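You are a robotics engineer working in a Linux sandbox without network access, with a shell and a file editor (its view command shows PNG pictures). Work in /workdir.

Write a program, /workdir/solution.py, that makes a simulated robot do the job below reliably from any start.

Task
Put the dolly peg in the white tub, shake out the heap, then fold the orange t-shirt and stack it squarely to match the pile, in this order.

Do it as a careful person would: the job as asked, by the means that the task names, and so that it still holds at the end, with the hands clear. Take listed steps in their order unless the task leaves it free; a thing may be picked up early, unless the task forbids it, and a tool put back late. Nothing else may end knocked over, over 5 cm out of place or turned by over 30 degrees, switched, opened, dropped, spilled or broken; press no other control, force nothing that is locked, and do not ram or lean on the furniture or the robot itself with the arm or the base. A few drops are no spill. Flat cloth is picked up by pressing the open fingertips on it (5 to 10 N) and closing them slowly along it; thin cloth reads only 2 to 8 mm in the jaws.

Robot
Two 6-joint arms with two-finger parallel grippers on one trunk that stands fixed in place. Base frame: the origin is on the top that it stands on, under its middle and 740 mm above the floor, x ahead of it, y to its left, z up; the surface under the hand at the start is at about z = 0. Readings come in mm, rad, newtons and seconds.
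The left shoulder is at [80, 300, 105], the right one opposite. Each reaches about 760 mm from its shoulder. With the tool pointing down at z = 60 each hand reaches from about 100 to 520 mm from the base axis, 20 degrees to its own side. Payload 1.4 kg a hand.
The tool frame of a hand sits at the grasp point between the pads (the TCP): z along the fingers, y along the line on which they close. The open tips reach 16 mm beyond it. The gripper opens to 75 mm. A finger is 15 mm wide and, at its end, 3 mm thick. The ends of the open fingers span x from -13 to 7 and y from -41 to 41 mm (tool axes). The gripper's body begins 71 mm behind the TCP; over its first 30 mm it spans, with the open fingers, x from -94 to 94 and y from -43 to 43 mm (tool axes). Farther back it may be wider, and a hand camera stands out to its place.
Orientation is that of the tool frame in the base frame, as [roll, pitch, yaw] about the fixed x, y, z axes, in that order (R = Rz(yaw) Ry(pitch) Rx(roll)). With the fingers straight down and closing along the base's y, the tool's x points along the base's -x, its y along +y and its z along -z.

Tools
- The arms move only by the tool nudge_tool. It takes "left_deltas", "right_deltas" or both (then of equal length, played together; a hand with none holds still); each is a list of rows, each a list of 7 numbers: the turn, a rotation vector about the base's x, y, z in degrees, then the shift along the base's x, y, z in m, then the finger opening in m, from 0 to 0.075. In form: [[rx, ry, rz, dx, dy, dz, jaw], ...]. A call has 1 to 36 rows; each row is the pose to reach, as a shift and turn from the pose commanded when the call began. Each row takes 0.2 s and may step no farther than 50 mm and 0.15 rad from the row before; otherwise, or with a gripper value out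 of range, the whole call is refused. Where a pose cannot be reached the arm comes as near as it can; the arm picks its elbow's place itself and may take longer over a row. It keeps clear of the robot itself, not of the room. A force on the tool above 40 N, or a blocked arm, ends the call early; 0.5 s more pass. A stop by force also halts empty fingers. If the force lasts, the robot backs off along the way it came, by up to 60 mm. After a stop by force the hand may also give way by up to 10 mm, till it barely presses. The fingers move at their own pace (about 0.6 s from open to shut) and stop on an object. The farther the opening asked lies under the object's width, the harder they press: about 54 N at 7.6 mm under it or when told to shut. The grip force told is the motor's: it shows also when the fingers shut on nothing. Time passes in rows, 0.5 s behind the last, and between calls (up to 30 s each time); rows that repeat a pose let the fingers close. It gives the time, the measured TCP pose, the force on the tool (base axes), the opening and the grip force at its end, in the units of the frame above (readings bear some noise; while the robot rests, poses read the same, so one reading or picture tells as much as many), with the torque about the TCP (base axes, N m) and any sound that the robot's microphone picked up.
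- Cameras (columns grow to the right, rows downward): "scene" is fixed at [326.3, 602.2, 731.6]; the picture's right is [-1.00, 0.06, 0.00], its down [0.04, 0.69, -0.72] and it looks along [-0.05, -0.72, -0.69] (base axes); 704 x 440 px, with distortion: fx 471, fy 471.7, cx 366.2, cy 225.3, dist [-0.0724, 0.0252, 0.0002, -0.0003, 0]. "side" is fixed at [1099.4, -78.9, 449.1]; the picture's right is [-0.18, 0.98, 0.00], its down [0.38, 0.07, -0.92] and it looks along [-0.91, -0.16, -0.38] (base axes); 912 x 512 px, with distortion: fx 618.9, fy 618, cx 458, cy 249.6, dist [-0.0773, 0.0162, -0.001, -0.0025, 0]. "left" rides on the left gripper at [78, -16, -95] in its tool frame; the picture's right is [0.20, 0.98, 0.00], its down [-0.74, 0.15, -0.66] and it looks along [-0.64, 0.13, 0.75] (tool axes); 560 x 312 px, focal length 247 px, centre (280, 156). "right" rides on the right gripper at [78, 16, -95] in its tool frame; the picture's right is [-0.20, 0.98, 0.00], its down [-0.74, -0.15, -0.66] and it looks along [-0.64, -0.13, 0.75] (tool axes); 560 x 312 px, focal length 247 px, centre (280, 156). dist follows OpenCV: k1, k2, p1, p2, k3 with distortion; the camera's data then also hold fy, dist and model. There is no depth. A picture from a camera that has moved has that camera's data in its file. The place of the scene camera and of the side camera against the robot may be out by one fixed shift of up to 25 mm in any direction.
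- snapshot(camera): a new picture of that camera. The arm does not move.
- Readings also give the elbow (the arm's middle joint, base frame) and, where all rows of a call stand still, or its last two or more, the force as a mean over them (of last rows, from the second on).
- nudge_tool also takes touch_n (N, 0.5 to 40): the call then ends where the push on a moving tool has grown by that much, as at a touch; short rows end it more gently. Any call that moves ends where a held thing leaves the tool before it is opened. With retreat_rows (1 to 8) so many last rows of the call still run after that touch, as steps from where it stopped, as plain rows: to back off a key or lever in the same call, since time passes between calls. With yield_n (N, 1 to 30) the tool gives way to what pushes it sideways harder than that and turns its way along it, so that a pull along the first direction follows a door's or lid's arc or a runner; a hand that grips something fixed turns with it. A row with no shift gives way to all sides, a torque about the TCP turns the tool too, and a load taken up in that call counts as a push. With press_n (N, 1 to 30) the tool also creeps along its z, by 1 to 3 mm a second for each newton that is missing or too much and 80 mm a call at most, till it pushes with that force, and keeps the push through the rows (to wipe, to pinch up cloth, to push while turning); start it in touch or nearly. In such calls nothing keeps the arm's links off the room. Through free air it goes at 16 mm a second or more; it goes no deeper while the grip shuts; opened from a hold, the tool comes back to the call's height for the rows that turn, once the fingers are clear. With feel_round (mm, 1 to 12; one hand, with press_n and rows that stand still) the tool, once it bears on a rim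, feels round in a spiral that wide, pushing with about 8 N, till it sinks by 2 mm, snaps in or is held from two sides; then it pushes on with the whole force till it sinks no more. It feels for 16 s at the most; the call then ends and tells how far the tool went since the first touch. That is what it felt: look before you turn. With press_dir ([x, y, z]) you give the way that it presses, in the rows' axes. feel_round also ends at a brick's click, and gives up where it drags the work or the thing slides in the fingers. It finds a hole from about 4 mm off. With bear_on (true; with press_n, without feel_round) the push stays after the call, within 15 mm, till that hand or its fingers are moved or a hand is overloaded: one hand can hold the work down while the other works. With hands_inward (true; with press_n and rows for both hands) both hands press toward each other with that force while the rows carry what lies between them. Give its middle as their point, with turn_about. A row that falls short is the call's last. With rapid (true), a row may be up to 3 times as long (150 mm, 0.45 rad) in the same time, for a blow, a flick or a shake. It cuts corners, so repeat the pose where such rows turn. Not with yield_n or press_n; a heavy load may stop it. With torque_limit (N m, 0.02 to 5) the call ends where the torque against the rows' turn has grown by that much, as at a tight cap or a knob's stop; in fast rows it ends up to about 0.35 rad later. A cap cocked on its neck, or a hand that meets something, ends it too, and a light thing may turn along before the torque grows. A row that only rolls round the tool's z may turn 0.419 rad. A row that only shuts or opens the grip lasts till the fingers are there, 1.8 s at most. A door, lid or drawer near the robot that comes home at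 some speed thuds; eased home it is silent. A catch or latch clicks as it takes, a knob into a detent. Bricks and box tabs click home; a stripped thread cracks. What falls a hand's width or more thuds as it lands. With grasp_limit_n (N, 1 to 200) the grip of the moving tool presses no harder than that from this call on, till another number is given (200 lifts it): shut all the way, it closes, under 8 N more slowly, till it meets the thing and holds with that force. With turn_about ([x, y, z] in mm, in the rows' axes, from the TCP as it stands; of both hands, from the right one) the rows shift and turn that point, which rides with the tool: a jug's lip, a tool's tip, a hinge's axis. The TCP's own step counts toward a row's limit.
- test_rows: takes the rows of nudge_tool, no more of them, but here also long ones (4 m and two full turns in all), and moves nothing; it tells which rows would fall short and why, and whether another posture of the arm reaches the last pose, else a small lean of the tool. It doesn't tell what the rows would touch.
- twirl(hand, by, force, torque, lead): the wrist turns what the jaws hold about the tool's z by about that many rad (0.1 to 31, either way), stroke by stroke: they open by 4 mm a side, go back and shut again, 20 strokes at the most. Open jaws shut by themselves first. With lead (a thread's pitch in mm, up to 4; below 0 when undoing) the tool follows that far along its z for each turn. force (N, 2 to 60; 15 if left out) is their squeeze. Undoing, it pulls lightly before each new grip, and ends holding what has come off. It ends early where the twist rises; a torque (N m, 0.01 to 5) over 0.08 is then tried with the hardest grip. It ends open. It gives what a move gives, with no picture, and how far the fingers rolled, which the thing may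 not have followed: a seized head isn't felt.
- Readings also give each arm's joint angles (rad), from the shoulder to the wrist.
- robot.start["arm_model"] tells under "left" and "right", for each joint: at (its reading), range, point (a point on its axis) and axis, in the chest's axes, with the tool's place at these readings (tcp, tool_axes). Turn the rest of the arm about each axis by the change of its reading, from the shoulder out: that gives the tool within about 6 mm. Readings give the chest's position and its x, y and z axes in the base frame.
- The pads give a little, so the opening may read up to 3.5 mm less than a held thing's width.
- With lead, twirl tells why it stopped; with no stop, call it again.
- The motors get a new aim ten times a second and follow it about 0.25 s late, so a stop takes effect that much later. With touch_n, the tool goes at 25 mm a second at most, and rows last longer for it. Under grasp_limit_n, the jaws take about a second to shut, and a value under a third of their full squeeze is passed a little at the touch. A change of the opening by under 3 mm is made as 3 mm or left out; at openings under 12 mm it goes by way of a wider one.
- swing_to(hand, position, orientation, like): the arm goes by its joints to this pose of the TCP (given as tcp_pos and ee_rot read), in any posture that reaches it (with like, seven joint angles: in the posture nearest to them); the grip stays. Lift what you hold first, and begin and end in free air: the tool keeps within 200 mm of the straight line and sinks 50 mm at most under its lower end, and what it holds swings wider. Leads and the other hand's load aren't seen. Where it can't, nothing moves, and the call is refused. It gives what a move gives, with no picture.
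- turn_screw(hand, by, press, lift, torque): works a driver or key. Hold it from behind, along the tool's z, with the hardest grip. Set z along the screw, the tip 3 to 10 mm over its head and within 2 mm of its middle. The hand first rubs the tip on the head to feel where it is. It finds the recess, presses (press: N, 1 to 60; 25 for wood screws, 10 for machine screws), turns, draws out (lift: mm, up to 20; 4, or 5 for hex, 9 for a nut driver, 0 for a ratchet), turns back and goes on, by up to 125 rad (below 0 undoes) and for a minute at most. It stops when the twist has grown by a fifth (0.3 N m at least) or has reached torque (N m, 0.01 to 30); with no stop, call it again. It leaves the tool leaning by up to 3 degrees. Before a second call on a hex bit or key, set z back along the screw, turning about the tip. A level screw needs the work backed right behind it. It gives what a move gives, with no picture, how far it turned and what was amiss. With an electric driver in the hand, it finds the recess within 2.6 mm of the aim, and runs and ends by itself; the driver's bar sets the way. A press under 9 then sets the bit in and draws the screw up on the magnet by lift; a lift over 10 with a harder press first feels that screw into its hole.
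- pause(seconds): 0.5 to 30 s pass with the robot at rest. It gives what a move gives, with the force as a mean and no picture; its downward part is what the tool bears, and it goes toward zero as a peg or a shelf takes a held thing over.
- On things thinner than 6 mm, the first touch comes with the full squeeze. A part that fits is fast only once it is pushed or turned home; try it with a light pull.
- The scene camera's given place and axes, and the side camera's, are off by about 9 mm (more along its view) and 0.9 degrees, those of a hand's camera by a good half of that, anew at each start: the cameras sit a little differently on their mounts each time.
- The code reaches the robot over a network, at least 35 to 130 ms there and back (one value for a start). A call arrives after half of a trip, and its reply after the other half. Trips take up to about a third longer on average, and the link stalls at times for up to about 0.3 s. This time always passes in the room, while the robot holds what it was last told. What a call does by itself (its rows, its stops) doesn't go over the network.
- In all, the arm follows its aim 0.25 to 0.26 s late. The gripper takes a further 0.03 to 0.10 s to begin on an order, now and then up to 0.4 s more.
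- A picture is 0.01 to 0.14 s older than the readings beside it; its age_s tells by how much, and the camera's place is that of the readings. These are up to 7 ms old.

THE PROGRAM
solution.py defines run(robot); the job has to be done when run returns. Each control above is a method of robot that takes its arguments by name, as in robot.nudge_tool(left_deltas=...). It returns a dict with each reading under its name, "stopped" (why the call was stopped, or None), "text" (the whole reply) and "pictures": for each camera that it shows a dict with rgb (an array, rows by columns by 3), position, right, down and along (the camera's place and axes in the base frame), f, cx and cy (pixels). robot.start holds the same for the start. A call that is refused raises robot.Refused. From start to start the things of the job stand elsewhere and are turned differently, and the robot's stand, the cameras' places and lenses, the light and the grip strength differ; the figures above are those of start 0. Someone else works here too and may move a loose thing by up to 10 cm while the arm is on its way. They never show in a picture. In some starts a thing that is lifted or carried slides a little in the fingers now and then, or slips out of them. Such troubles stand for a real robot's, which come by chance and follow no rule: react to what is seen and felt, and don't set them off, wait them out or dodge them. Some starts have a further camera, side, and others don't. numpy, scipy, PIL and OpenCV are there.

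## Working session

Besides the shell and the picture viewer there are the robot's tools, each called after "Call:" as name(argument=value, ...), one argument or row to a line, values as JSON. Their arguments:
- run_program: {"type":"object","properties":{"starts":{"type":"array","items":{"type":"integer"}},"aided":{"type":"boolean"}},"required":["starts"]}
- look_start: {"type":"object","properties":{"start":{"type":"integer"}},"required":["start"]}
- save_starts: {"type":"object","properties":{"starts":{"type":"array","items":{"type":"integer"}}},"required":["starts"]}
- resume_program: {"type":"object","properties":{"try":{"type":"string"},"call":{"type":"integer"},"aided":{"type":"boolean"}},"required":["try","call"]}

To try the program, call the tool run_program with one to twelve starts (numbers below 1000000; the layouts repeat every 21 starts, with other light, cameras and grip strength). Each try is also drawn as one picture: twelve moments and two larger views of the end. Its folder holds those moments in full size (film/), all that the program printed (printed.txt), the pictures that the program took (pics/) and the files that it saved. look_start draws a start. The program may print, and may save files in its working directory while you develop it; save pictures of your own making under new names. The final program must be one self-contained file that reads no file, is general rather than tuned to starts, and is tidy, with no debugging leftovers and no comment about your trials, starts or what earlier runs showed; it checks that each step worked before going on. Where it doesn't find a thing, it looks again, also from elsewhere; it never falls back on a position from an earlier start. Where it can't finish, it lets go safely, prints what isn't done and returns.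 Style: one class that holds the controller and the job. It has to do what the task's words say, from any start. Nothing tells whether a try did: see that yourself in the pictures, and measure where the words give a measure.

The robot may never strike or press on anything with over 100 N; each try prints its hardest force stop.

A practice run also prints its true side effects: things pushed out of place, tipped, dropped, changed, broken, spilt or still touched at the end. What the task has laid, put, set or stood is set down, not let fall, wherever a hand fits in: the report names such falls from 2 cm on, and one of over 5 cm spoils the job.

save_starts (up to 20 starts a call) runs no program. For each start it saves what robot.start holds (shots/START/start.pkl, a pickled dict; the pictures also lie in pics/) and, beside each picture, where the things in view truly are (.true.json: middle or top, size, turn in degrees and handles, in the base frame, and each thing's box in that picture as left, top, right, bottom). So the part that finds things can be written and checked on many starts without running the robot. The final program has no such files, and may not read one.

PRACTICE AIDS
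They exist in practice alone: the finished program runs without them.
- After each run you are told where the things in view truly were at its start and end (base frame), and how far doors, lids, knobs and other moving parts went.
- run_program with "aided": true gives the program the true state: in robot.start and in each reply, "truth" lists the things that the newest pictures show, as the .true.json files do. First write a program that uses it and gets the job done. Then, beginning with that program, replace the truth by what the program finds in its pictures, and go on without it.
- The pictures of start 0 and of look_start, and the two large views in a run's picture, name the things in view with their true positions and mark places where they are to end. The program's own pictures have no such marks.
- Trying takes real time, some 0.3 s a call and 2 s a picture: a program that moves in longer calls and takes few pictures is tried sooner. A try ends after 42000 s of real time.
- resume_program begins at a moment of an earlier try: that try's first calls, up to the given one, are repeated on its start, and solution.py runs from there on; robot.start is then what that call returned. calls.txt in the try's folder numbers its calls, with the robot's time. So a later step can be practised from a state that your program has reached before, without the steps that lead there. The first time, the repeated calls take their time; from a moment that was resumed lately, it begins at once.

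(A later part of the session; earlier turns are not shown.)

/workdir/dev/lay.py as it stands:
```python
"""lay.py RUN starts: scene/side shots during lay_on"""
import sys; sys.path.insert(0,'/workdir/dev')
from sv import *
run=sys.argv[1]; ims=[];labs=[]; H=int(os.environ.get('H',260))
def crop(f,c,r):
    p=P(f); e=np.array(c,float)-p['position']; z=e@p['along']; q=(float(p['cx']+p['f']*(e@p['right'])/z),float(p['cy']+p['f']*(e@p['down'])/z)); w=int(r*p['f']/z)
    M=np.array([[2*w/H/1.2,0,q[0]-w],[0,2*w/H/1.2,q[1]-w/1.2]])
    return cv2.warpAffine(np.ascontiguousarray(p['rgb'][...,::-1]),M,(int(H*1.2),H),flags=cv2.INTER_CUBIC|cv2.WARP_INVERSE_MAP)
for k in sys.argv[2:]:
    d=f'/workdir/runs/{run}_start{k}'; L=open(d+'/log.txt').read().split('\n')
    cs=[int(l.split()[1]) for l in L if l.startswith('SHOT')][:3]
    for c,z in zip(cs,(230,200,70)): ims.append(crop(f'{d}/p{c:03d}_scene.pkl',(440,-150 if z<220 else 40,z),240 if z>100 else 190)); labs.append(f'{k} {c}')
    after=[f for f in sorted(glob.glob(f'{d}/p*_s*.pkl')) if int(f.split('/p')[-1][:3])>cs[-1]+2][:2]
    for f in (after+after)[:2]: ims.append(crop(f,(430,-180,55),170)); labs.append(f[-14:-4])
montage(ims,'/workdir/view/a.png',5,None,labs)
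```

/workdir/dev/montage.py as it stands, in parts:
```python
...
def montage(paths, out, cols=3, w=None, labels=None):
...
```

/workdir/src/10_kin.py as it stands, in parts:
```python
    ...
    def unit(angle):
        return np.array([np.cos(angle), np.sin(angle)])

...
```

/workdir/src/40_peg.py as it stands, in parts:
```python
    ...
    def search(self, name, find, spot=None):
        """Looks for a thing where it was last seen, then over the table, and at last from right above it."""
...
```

View /workdir/view/a.png

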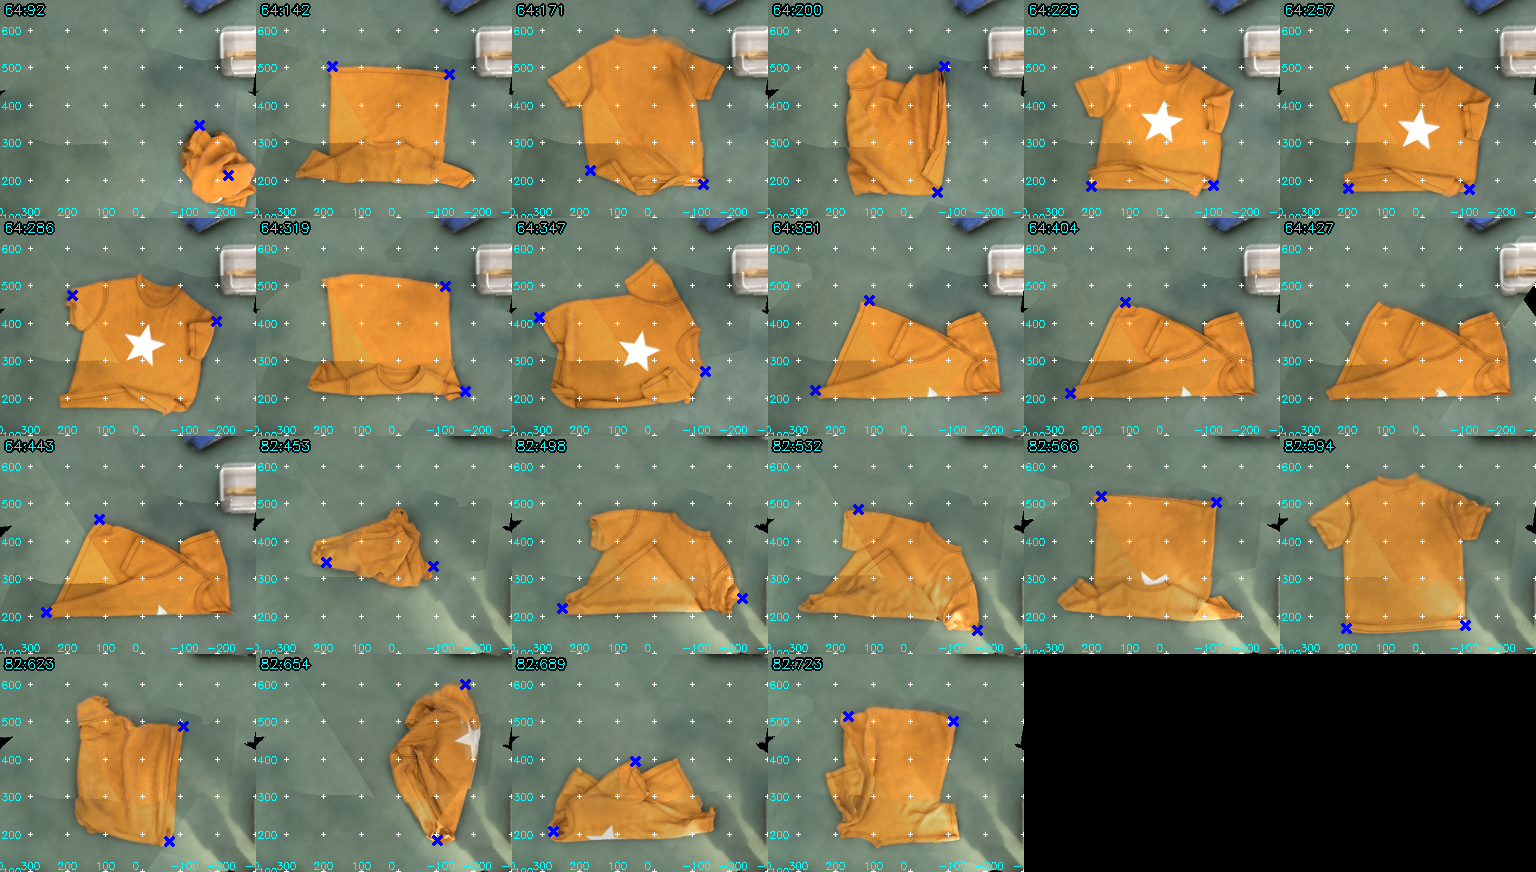

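```bash
cd /workdir; cat > dev/var.py <<'EOF'
import sys; sys.path.insert(0,'/workdir/dev')
from sv import *
import re
def nums(s): return [np.array(eval(m),float) for m in re.findall(r'\([-\d,]+\)',s)]
run=sys.argv[1]; ims=[];labs=[]; H=190; R={}
def crop(f,c,r):
    p=P(f); e=np.array(c,float)-p['position']; z=e@p['along']; q=(float(p['cx']+p['f']*(e@p['right'])/z),float(p['cy']+p['f']*(e@p['down'])/z)); w=int(r*p['f']/z)
    M=np.array([[2*w/H/1.3,0,q[0]-w],[0,2*w/H/1.3,q[1]-w/1.3]])
    return cv2.warpAffine(np.ascontiguousarray(p['rgb'][...,::-1]),M,(int(H*1.3),H),flags=cv2.INTER_CUBIC|cv2.WARP_INVERSE_MAP)
for d in sorted(glob.glob(f'/workdir/runs/{run}_*'),key=lambda d:int(d.split('start')[-1].split('_')[0])):
    L=open(d+'/log.txt').read().split('\n'); k=d.split('start')[-1]; kk=open(d+'/printed.txt').readline()[:4]; c=None
    pre=[l for l in L if l.startswith('TRUE') and 'blue' in l]
    for i,t in enumerate(L):
        if not t.startswith(('TRUE var','TRUE laid')): 
            if t.startswith('TRUE') and 'blue' in t: m=re.search(r'blue (\S+) (\S+)',t)
            continue
        m=re.search(r'blue (\S+) (\S+)',t) or m; c=np.array(eval(m[1]),float); a=np.radians(float(m[2])); A=np.array([Job.unit(a),Job.unit(a+PI/2)])
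        if 'orange' not in t: continue
        o=[(p[:2]-c)@A.T for p in nums(t.split('orange')[1])]; b=np.array(o[:4]); q=[b[(b@s).argmax()] for s in ((-1,-1),(1,-1),(1,1),(-1,1))]
        name=' '.join(t.split()[1:5]) if 'var' in t else 'laid'
        mv=[l for l in L[:i] if re.match(r'\[\d+\] lay_on',l)][-1]; e=re.findall(r' e(\([-\d,]+\))',mv)
        print(k,kk,name.ljust(11),*[I(x).ljust(11) for x in q],'neck',I(o[4]),'top',t.split()[-1],*e)
        if 'var' in t: R.setdefault(tuple(t.split()[3:5]),[]).append(np.r_[np.ravel(q),float(t.split()[-1])])
        fs=[f for f in sorted(glob.glob(f'{d}/p*_s*.pkl')) if int(f.split('/p')[-1][:3])>int(re.findall(r'\[(\d+)\]',[l for l in L[:i] if l.startswith('[')][-1])[0])]
        n=2 if 'var' in t else 0; fs=[f for f in fs if 'side' in f and abs(int(f.split('/p')[-1][:3])-int(fs[0].split('/p')[-1][:3]))<4] or fs
        ims.append(crop(fs[0],(*c,55),165)); labs.append(f'{k} {kk} {name}')
for v,x in R.items(): print(v,len(x),I(np.mean(x,0)),I(np.std(x,0)))
montage(ims,'/workdir/view/a.png',5,None,labs)
EOF
python dev/var.py 058
```

```text
66 k=17 var 0 24 0  (-78,-105)  (75,-105)   (106,89)    (-50,116)   neck (2,100) top 85.0 (5,-6,0) (4,4,-2)
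66 k=17 var 1 24 1  (-77,-104)  (74,-113)   (73,105)    (-49,115)   neck (-2,104) top 81.0 (7,-7,0) (6,5,-1)
66 k=17 var 2 6 0   (-79,-101)  (99,-102)   (106,90)    (-52,115)   neck (1,103) top 81.0 (5,0,-2) (4,0,-2)
66 k=17 var 3 24 0  (-79,-105)  (99,-99)    (99,92)     (-52,117)   neck (-2,105) top 80.0 (5,-6,0) (4,4,-2)
66 k=17 laid        (-85,-108)  (98,-98)    (97,93)     (-89,89)    neck (-4,106) top 79.0 (5,-6,0) (4,4,-2)
71 k=17 var 0 24 1  (-74,-114)  (75,-91)    (55,132)    (-65,112)   neck (3,115) top 88.0 (3,-3,2) (4,3,-3)
71 k=17 var 1 24 0  (-75,-115)  (66,-100)   (78,110)    (-52,128)   neck (2,117) top 93.0 (3,-5,1) (3,2,-4)
71 k=17 var 2 6 1   (-74,-106)  (72,-102)   (85,115)    (-51,124)   neck (5,119) top 90.0 (4,-1,-4) (4,2,-3)
71 k=17 var 3 6 0   (-75,-107)  (92,-93)    (91,111)    (-53,124)   neck (3,117) top 86.0 (2,-1,-4) (3,1,-3)
71 k=17 laid        (-81,-107)  (93,-93)    (91,111)    (-87,96)    neck (4,119) top 85.0 (2,-1,-4) (3,1,-3)
72 k=17 var 0 24 0  (-75,-113)  (97,-107)   (82,99)     (-80,104)   neck (2,102) top 83.0 (0,-3,7) (4,2,0)
72 k=17 var 1 6 0   (-78,-106)  (105,-99)   (81,104)    (-73,100)   neck (10,104) top 79.0 (8,-1,-1) (0,1,2)
72 k=17 var 2 24 1  (-85,-102)  (70,-109)   (78,100)    (-82,103)   neck (1,105) top 86.0 (-1,-3,13) (4,2,-1)
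72 k=17 var 3 36 0  (-80,-109)  (97,-86)    (77,108)    (-80,104)   neck (-3,107) top 87.0 (0,-7,14) (6,7,1)
72 k=17 laid        (-97,-96)   (84,-98)    (88,101)    (-105,102)  neck (-5,110) top 80.0 (0,-7,14) (6,7,1)
73 k=17 var 0 24 0  (-76,-116)  (111,-106)  (98,82)     (-85,109)   neck (-10,102) top 76.0 (0,-5,1) (2,4,-3)
73 k=17 var 1 24 1  (-82,-107)  (81,-111)   (81,91)     (-82,113)   neck (-7,107) top 85.0 (5,-4,-5) (3,8,-2)
73 k=17 var 2 6 0   (-83,-107)  (98,-111)   (51,111)    (-85,108)   neck (-5,104) top 87.0 (1,2,-10) (5,1,-2)
73 k=17 var 3 24 0  (-81,-111)  (106,-104)  (82,83)     (-87,110)   neck (-7,105) top 79.0 (1,-5,-3) (5,5,-2)
73 k=17 laid        (-88,-112)  (107,-104)  (50,114)    (-108,99)   neck (-5,106) top 78.0 (1,-5,-3) (5,5,-2)
74 k=26 var 0 24 0  (-67,-127)  (102,-155)  (98,73)     (-77,99)    neck (2,92) top 92.0 (5,-7,-7) (2,4,-1)
74 k=26 var 1 24 1  (-9,-202)   (83,-161)   (74,89)     (-79,99)    neck (2,95) top 93.0 (3,-7,-7) (3,5,-3)
74 k=26 var 2 6 0   (-76,-115)  (108,-163)  (82,88)     (-81,96)    neck (0,94) top 93.0 (0,-2,-7) (3,-1,-2)
74 k=26 var 3 24 0  (-76,-119)  (114,-157)  (91,85)     (-78,99)    neck (3,96) top 91.0 (3,-7,-6) (3,4,-2)
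74 k=26 laid        (-80,-116)  (112,-157)  (90,85)     (-91,93)    neck (1,95) top 91.0 (3,-7,-6) (3,4,-2)
75 k=26 var 0 24 0  (-77,-106)  (110,-106)  (108,82)    (-75,96)    neck (12,99) top 77.0 (4,-5,-5) (5,4,-1)
75 k=26 var 1 6 0   (-78,-103)  (119,-102)  (100,89)    (-74,92)    neck (14,98) top 78.0 (4,-2,-6) (4,1,-2)
75 k=26 var 2 24 1  (-76,-108)  (72,-112)   (95,85)     (-69,103)   neck (11,99) top 101.0 (3,-5,-4) (5,4,-3)
75 k=26 var 3 36 0  (-74,-115)  (88,-106)   (101,91)    (-71,103)   neck (7,99) top 96.0 (3,-9,-5) (4,8,-2)
75 k=26 laid        (-82,-113)  (89,-106)   (98,92)     (-83,99)    neck (3,95) top 94.0 (3,-9,-5) (4,8,-2)
77 k=26 var 0 24 0  (-77,-105)  (107,-109)  (93,76)     (-75,108)   neck (-1,101) top 81.0 (4,-5,-1) (5,6,-3)
77 k=26 var 1 6 0   (-77,-103)  (102,-119)  (95,82)     (-68,108)   neck (3,103) top 80.0 (5,-3,-4) (5,1,-3)
77 k=26 var 2 24 1  (-75,-114)  (69,-123)   (51,107)    (-75,106)   neck (-3,100) top 90.0 (3,-7,3) (2,3,-1)
77 k=26 var 3 36 0  (-71,-116)  (105,-110)  (99,84)     (-75,109)   neck (-4,103) top 76.0 (3,-9,4) (6,8,-1)
77 k=26 laid        (-72,-120)  (105,-110)  (96,85)     (-96,93)    neck (-7,101) top 76.0 (3,-9,4) (6,8,-1)
80 k=17 var 0 24 0  (-79,-109)  (86,-125)   (70,97)     (-76,102)   neck (14,90) top 85.0 (2,-7,-6) (4,4,-2)
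80 k=17 var 1 6 0   (-71,-108)  (108,-115)  (93,86)     (-74,99)    neck (15,96) top 79.0 (2,-2,-5) (4,1,-2)
80 k=17 var 2 24 1  (-71,-113)  (84,-109)   (60,109)    (-79,100)   neck (10,98) top 83.0 (1,-6,-5) (4,4,-3)
80 k=17 var 3 36 0  (-72,-115)  (105,-108)  (97,81)     (-77,104)   neck (9,100) top 83.0 (2,-9,-7) (3,8,-1)
80 k=17 laid        (-79,-114)  (107,-107)  (68,103)    (-89,97)    neck (5,95) top 82.0 (2,-9,-7) (3,8,-1)
82 k=26 var 0 24 1  (-76,-110)  (70,-92)    (78,100)    (-69,105)   neck (9,102) top 80.0 (6,-9,2) (5,4,-1)
82 k=26 var 1 24 0  (-77,-110)  (87,-95)    (88,101)    (-68,105)   neck (10,103) top 86.0 (7,-10,-1) (4,4,-1)
82 k=26 var 2 6 1   (-75,-102)  (76,-95)    (90,99)     (-68,103)   neck (14,103) top 83.0 (10,-3,-2) (6,2,-2)
82 k=26 var 3 6 0   (-75,-104)  (90,-103)   (90,100)    (-70,103)   neck (10,105) top 79.0 (7,-3,-1) (6,0,-2)
82 k=26 laid        (-84,-105)  (89,-103)   (89,100)    (-92,95)    neck (9,106) top 78.0 (7,-3,-1) (6,0,-2)
('24', '0') 12 (-76,-112,97,-114,91,89,-71,108,84) (3,6,14,20,11,11,12,9,6)
('24', '1') 9 (-69,-120,75,-113,72,102,-72,106,87) (22,30,5,19,13,13,10,5,6)
('6', '0') 9 (-77,-106,102,-112,88,96,-70,105,82) (3,4,8,20,15,11,10,9,5)
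('6', '1') 2 (-74,-104,74,-99,87,107,-60,114,86) (1,2,2,4,3,8,8,11,4)
('36', '0') 4 (-74,-114,99,-102,93,91,-76,105,86) (3,3,7,10,9,11,3,2,7)
```

View /workdir/view/a.png

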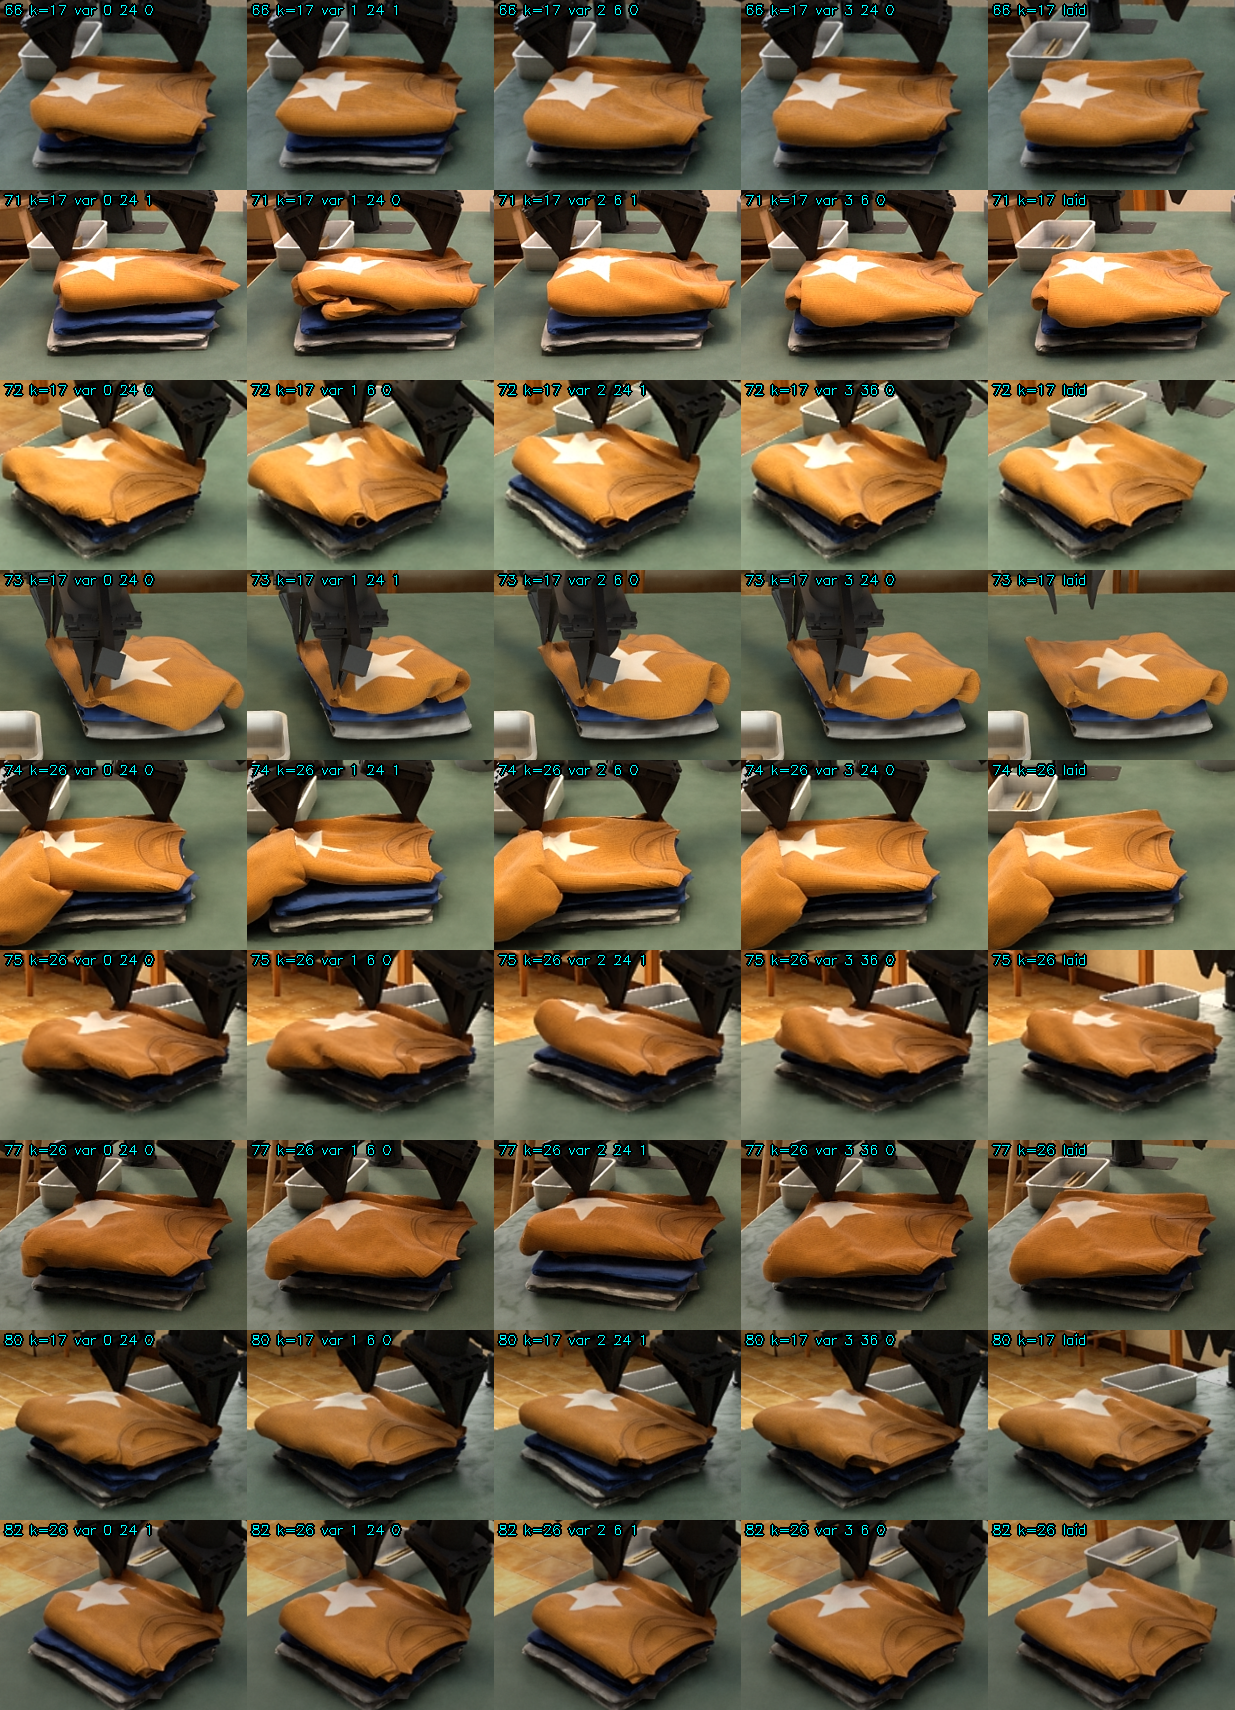

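```bash
cd /workdir; W=fh C=9 python dev/res.py 058 2>&1 | cut -c1-70; cp view/a.png view/b.png; python dev/lay.py 058 74; grep -A12 '^LAY' runs/058_start74/log.txt | cut -c1-160; grep -E '^(HALVED|PACKET|MEASURE)' runs/058_start74/log.txt;  python - <<'EOF'
import cv2,numpy as np
a=cv2.imread('/workdir/view/a.png'); b=cv2.imread('/workdir/view/b.png'); b=cv2.resize(b,None,fx=1800/b.shape[1],fy=1800/b.shape[1])
a=np.pad(a,((0,0),(0,b.shape[1]-a.shape[1]),(0,0))); cv2.imwrite('/workdir/view/a.png',np.vstack([b,a]))
EOF
```

```text
66 k=17,seq=[(24,0),(24,1),(6,0),(24,0)],redo=0 w ['6.2', '3.1'] seen-
71 k=17,seq=[(24,1),(24,0),(6,1),(6,0)],redo=1 w ['4.2', '3.9'] seen-t
72 k=17,seq=[(24,0),(6,0),(24,1),(36,0)],redo=1 w ['6.1', '4.6'] seen-
73 k=17,seq=[(24,0),(24,1),(6,0),(24,0)],redo=1 w ['5.0', '5.0'] seen-
74 k=26,seq=[(24,0),(24,1),(6,0),(24,0)],redo=1 w ['2.8', '3.8'] seen-
75 k=26,seq=[(24,0),(6,0),(24,1),(36,0)],redo=1 w ['3.7', '3.2'] seen-
77 k=26,seq=[(24,0),(6,0),(24,1),(36,0)],redo=0 w ['3.9', '3.9'] seen-
80 k=17,seq=[(24,0),(6,0),(24,1),(36,0)],redo=0 w ['4.9', '3.2'] seen-
82 k=26,seq=[(24,1),(24,0),(6,1),(6,0)],redo=1 w ['6.3', '4.8'] seen-t
LAY (428,-177) 103 (223,185)
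[320] pinch<take_line t=440/3321  |l (269,139,68) e(0,2,-2) F(0,0,1) w=74.5 |r (278,-38,66) e(2,-1,-4) F(1,-1,2) w=74.9
    refind left (269,156) (0,6)
    refind right (277,-56) (1,7)
[323] pinch<take_line t=442/3323  |l (270,145,49) e(1,2,-1) F(0,-1,1) w=42.0 |r (280,-30,47) e(3,0,-2) F(2,0,3) w=41.6
[324] pinch<take_line t=443/3342  |l (268,146,20) e(8,-5,11) F(1,0,12) w=42.0 |r (277,-32,22) e(8,10,18) F(2,0,13) w=42.0
[325] pinch<take_line t=444/3357  |l (268,146,20) e(8,-5,10) F(-3,0,9) w=42.0 |r (278,-32,24) e(9,11,15) F(-1,-2,5) w=41.6
[326] pinch<take_line t=451/3504  |l (273,147,21) e(12,-5,10) F(1,-2,6) w=4.5 |r (276,-33,24) e(8,9,15) F(0,-1,3) w=3.8
[327] pinch<take_line t=452/3533  |l (270,145,38) e(0,2,-2) F(-1,-1,-2) w=2.8 |r (276,-30,36) e(-1,-1,-3) F(0,0,-3) w=3.8
[328] lay_on<stack t=455/3594  |l (357,128,386) e(-3,-4,0) F(-2,2,-5) w=2.8 |r (356,-67,383) e(-5,3,-2) F(0,1,-1) w=3.8
SHOT 329 lay_on
VARIANT 0 24 0
[330] lay_on<stack t=459/3655  |l (351,-98,393) e(1,-6,-1) F(0,1,-2) w=2.8 |r (383,-281,396) e(-4,6,-2) F(2,2,3) w=3.5
MEASURE None 132948.0
MEASURE ('(412,63)', array([1.  , 0.09]), '(161,-155)') 132198.0
HALVED True (413,227,2,69234)
HALVED True (411,227,2,68600)
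PACKET 368 (-140,-100) (102,93) 0.84
MEASURE None 133788.0
MEASURE ('(406,39)', array([1.  , 0.08]), '(162,-150)') 124800.0
```

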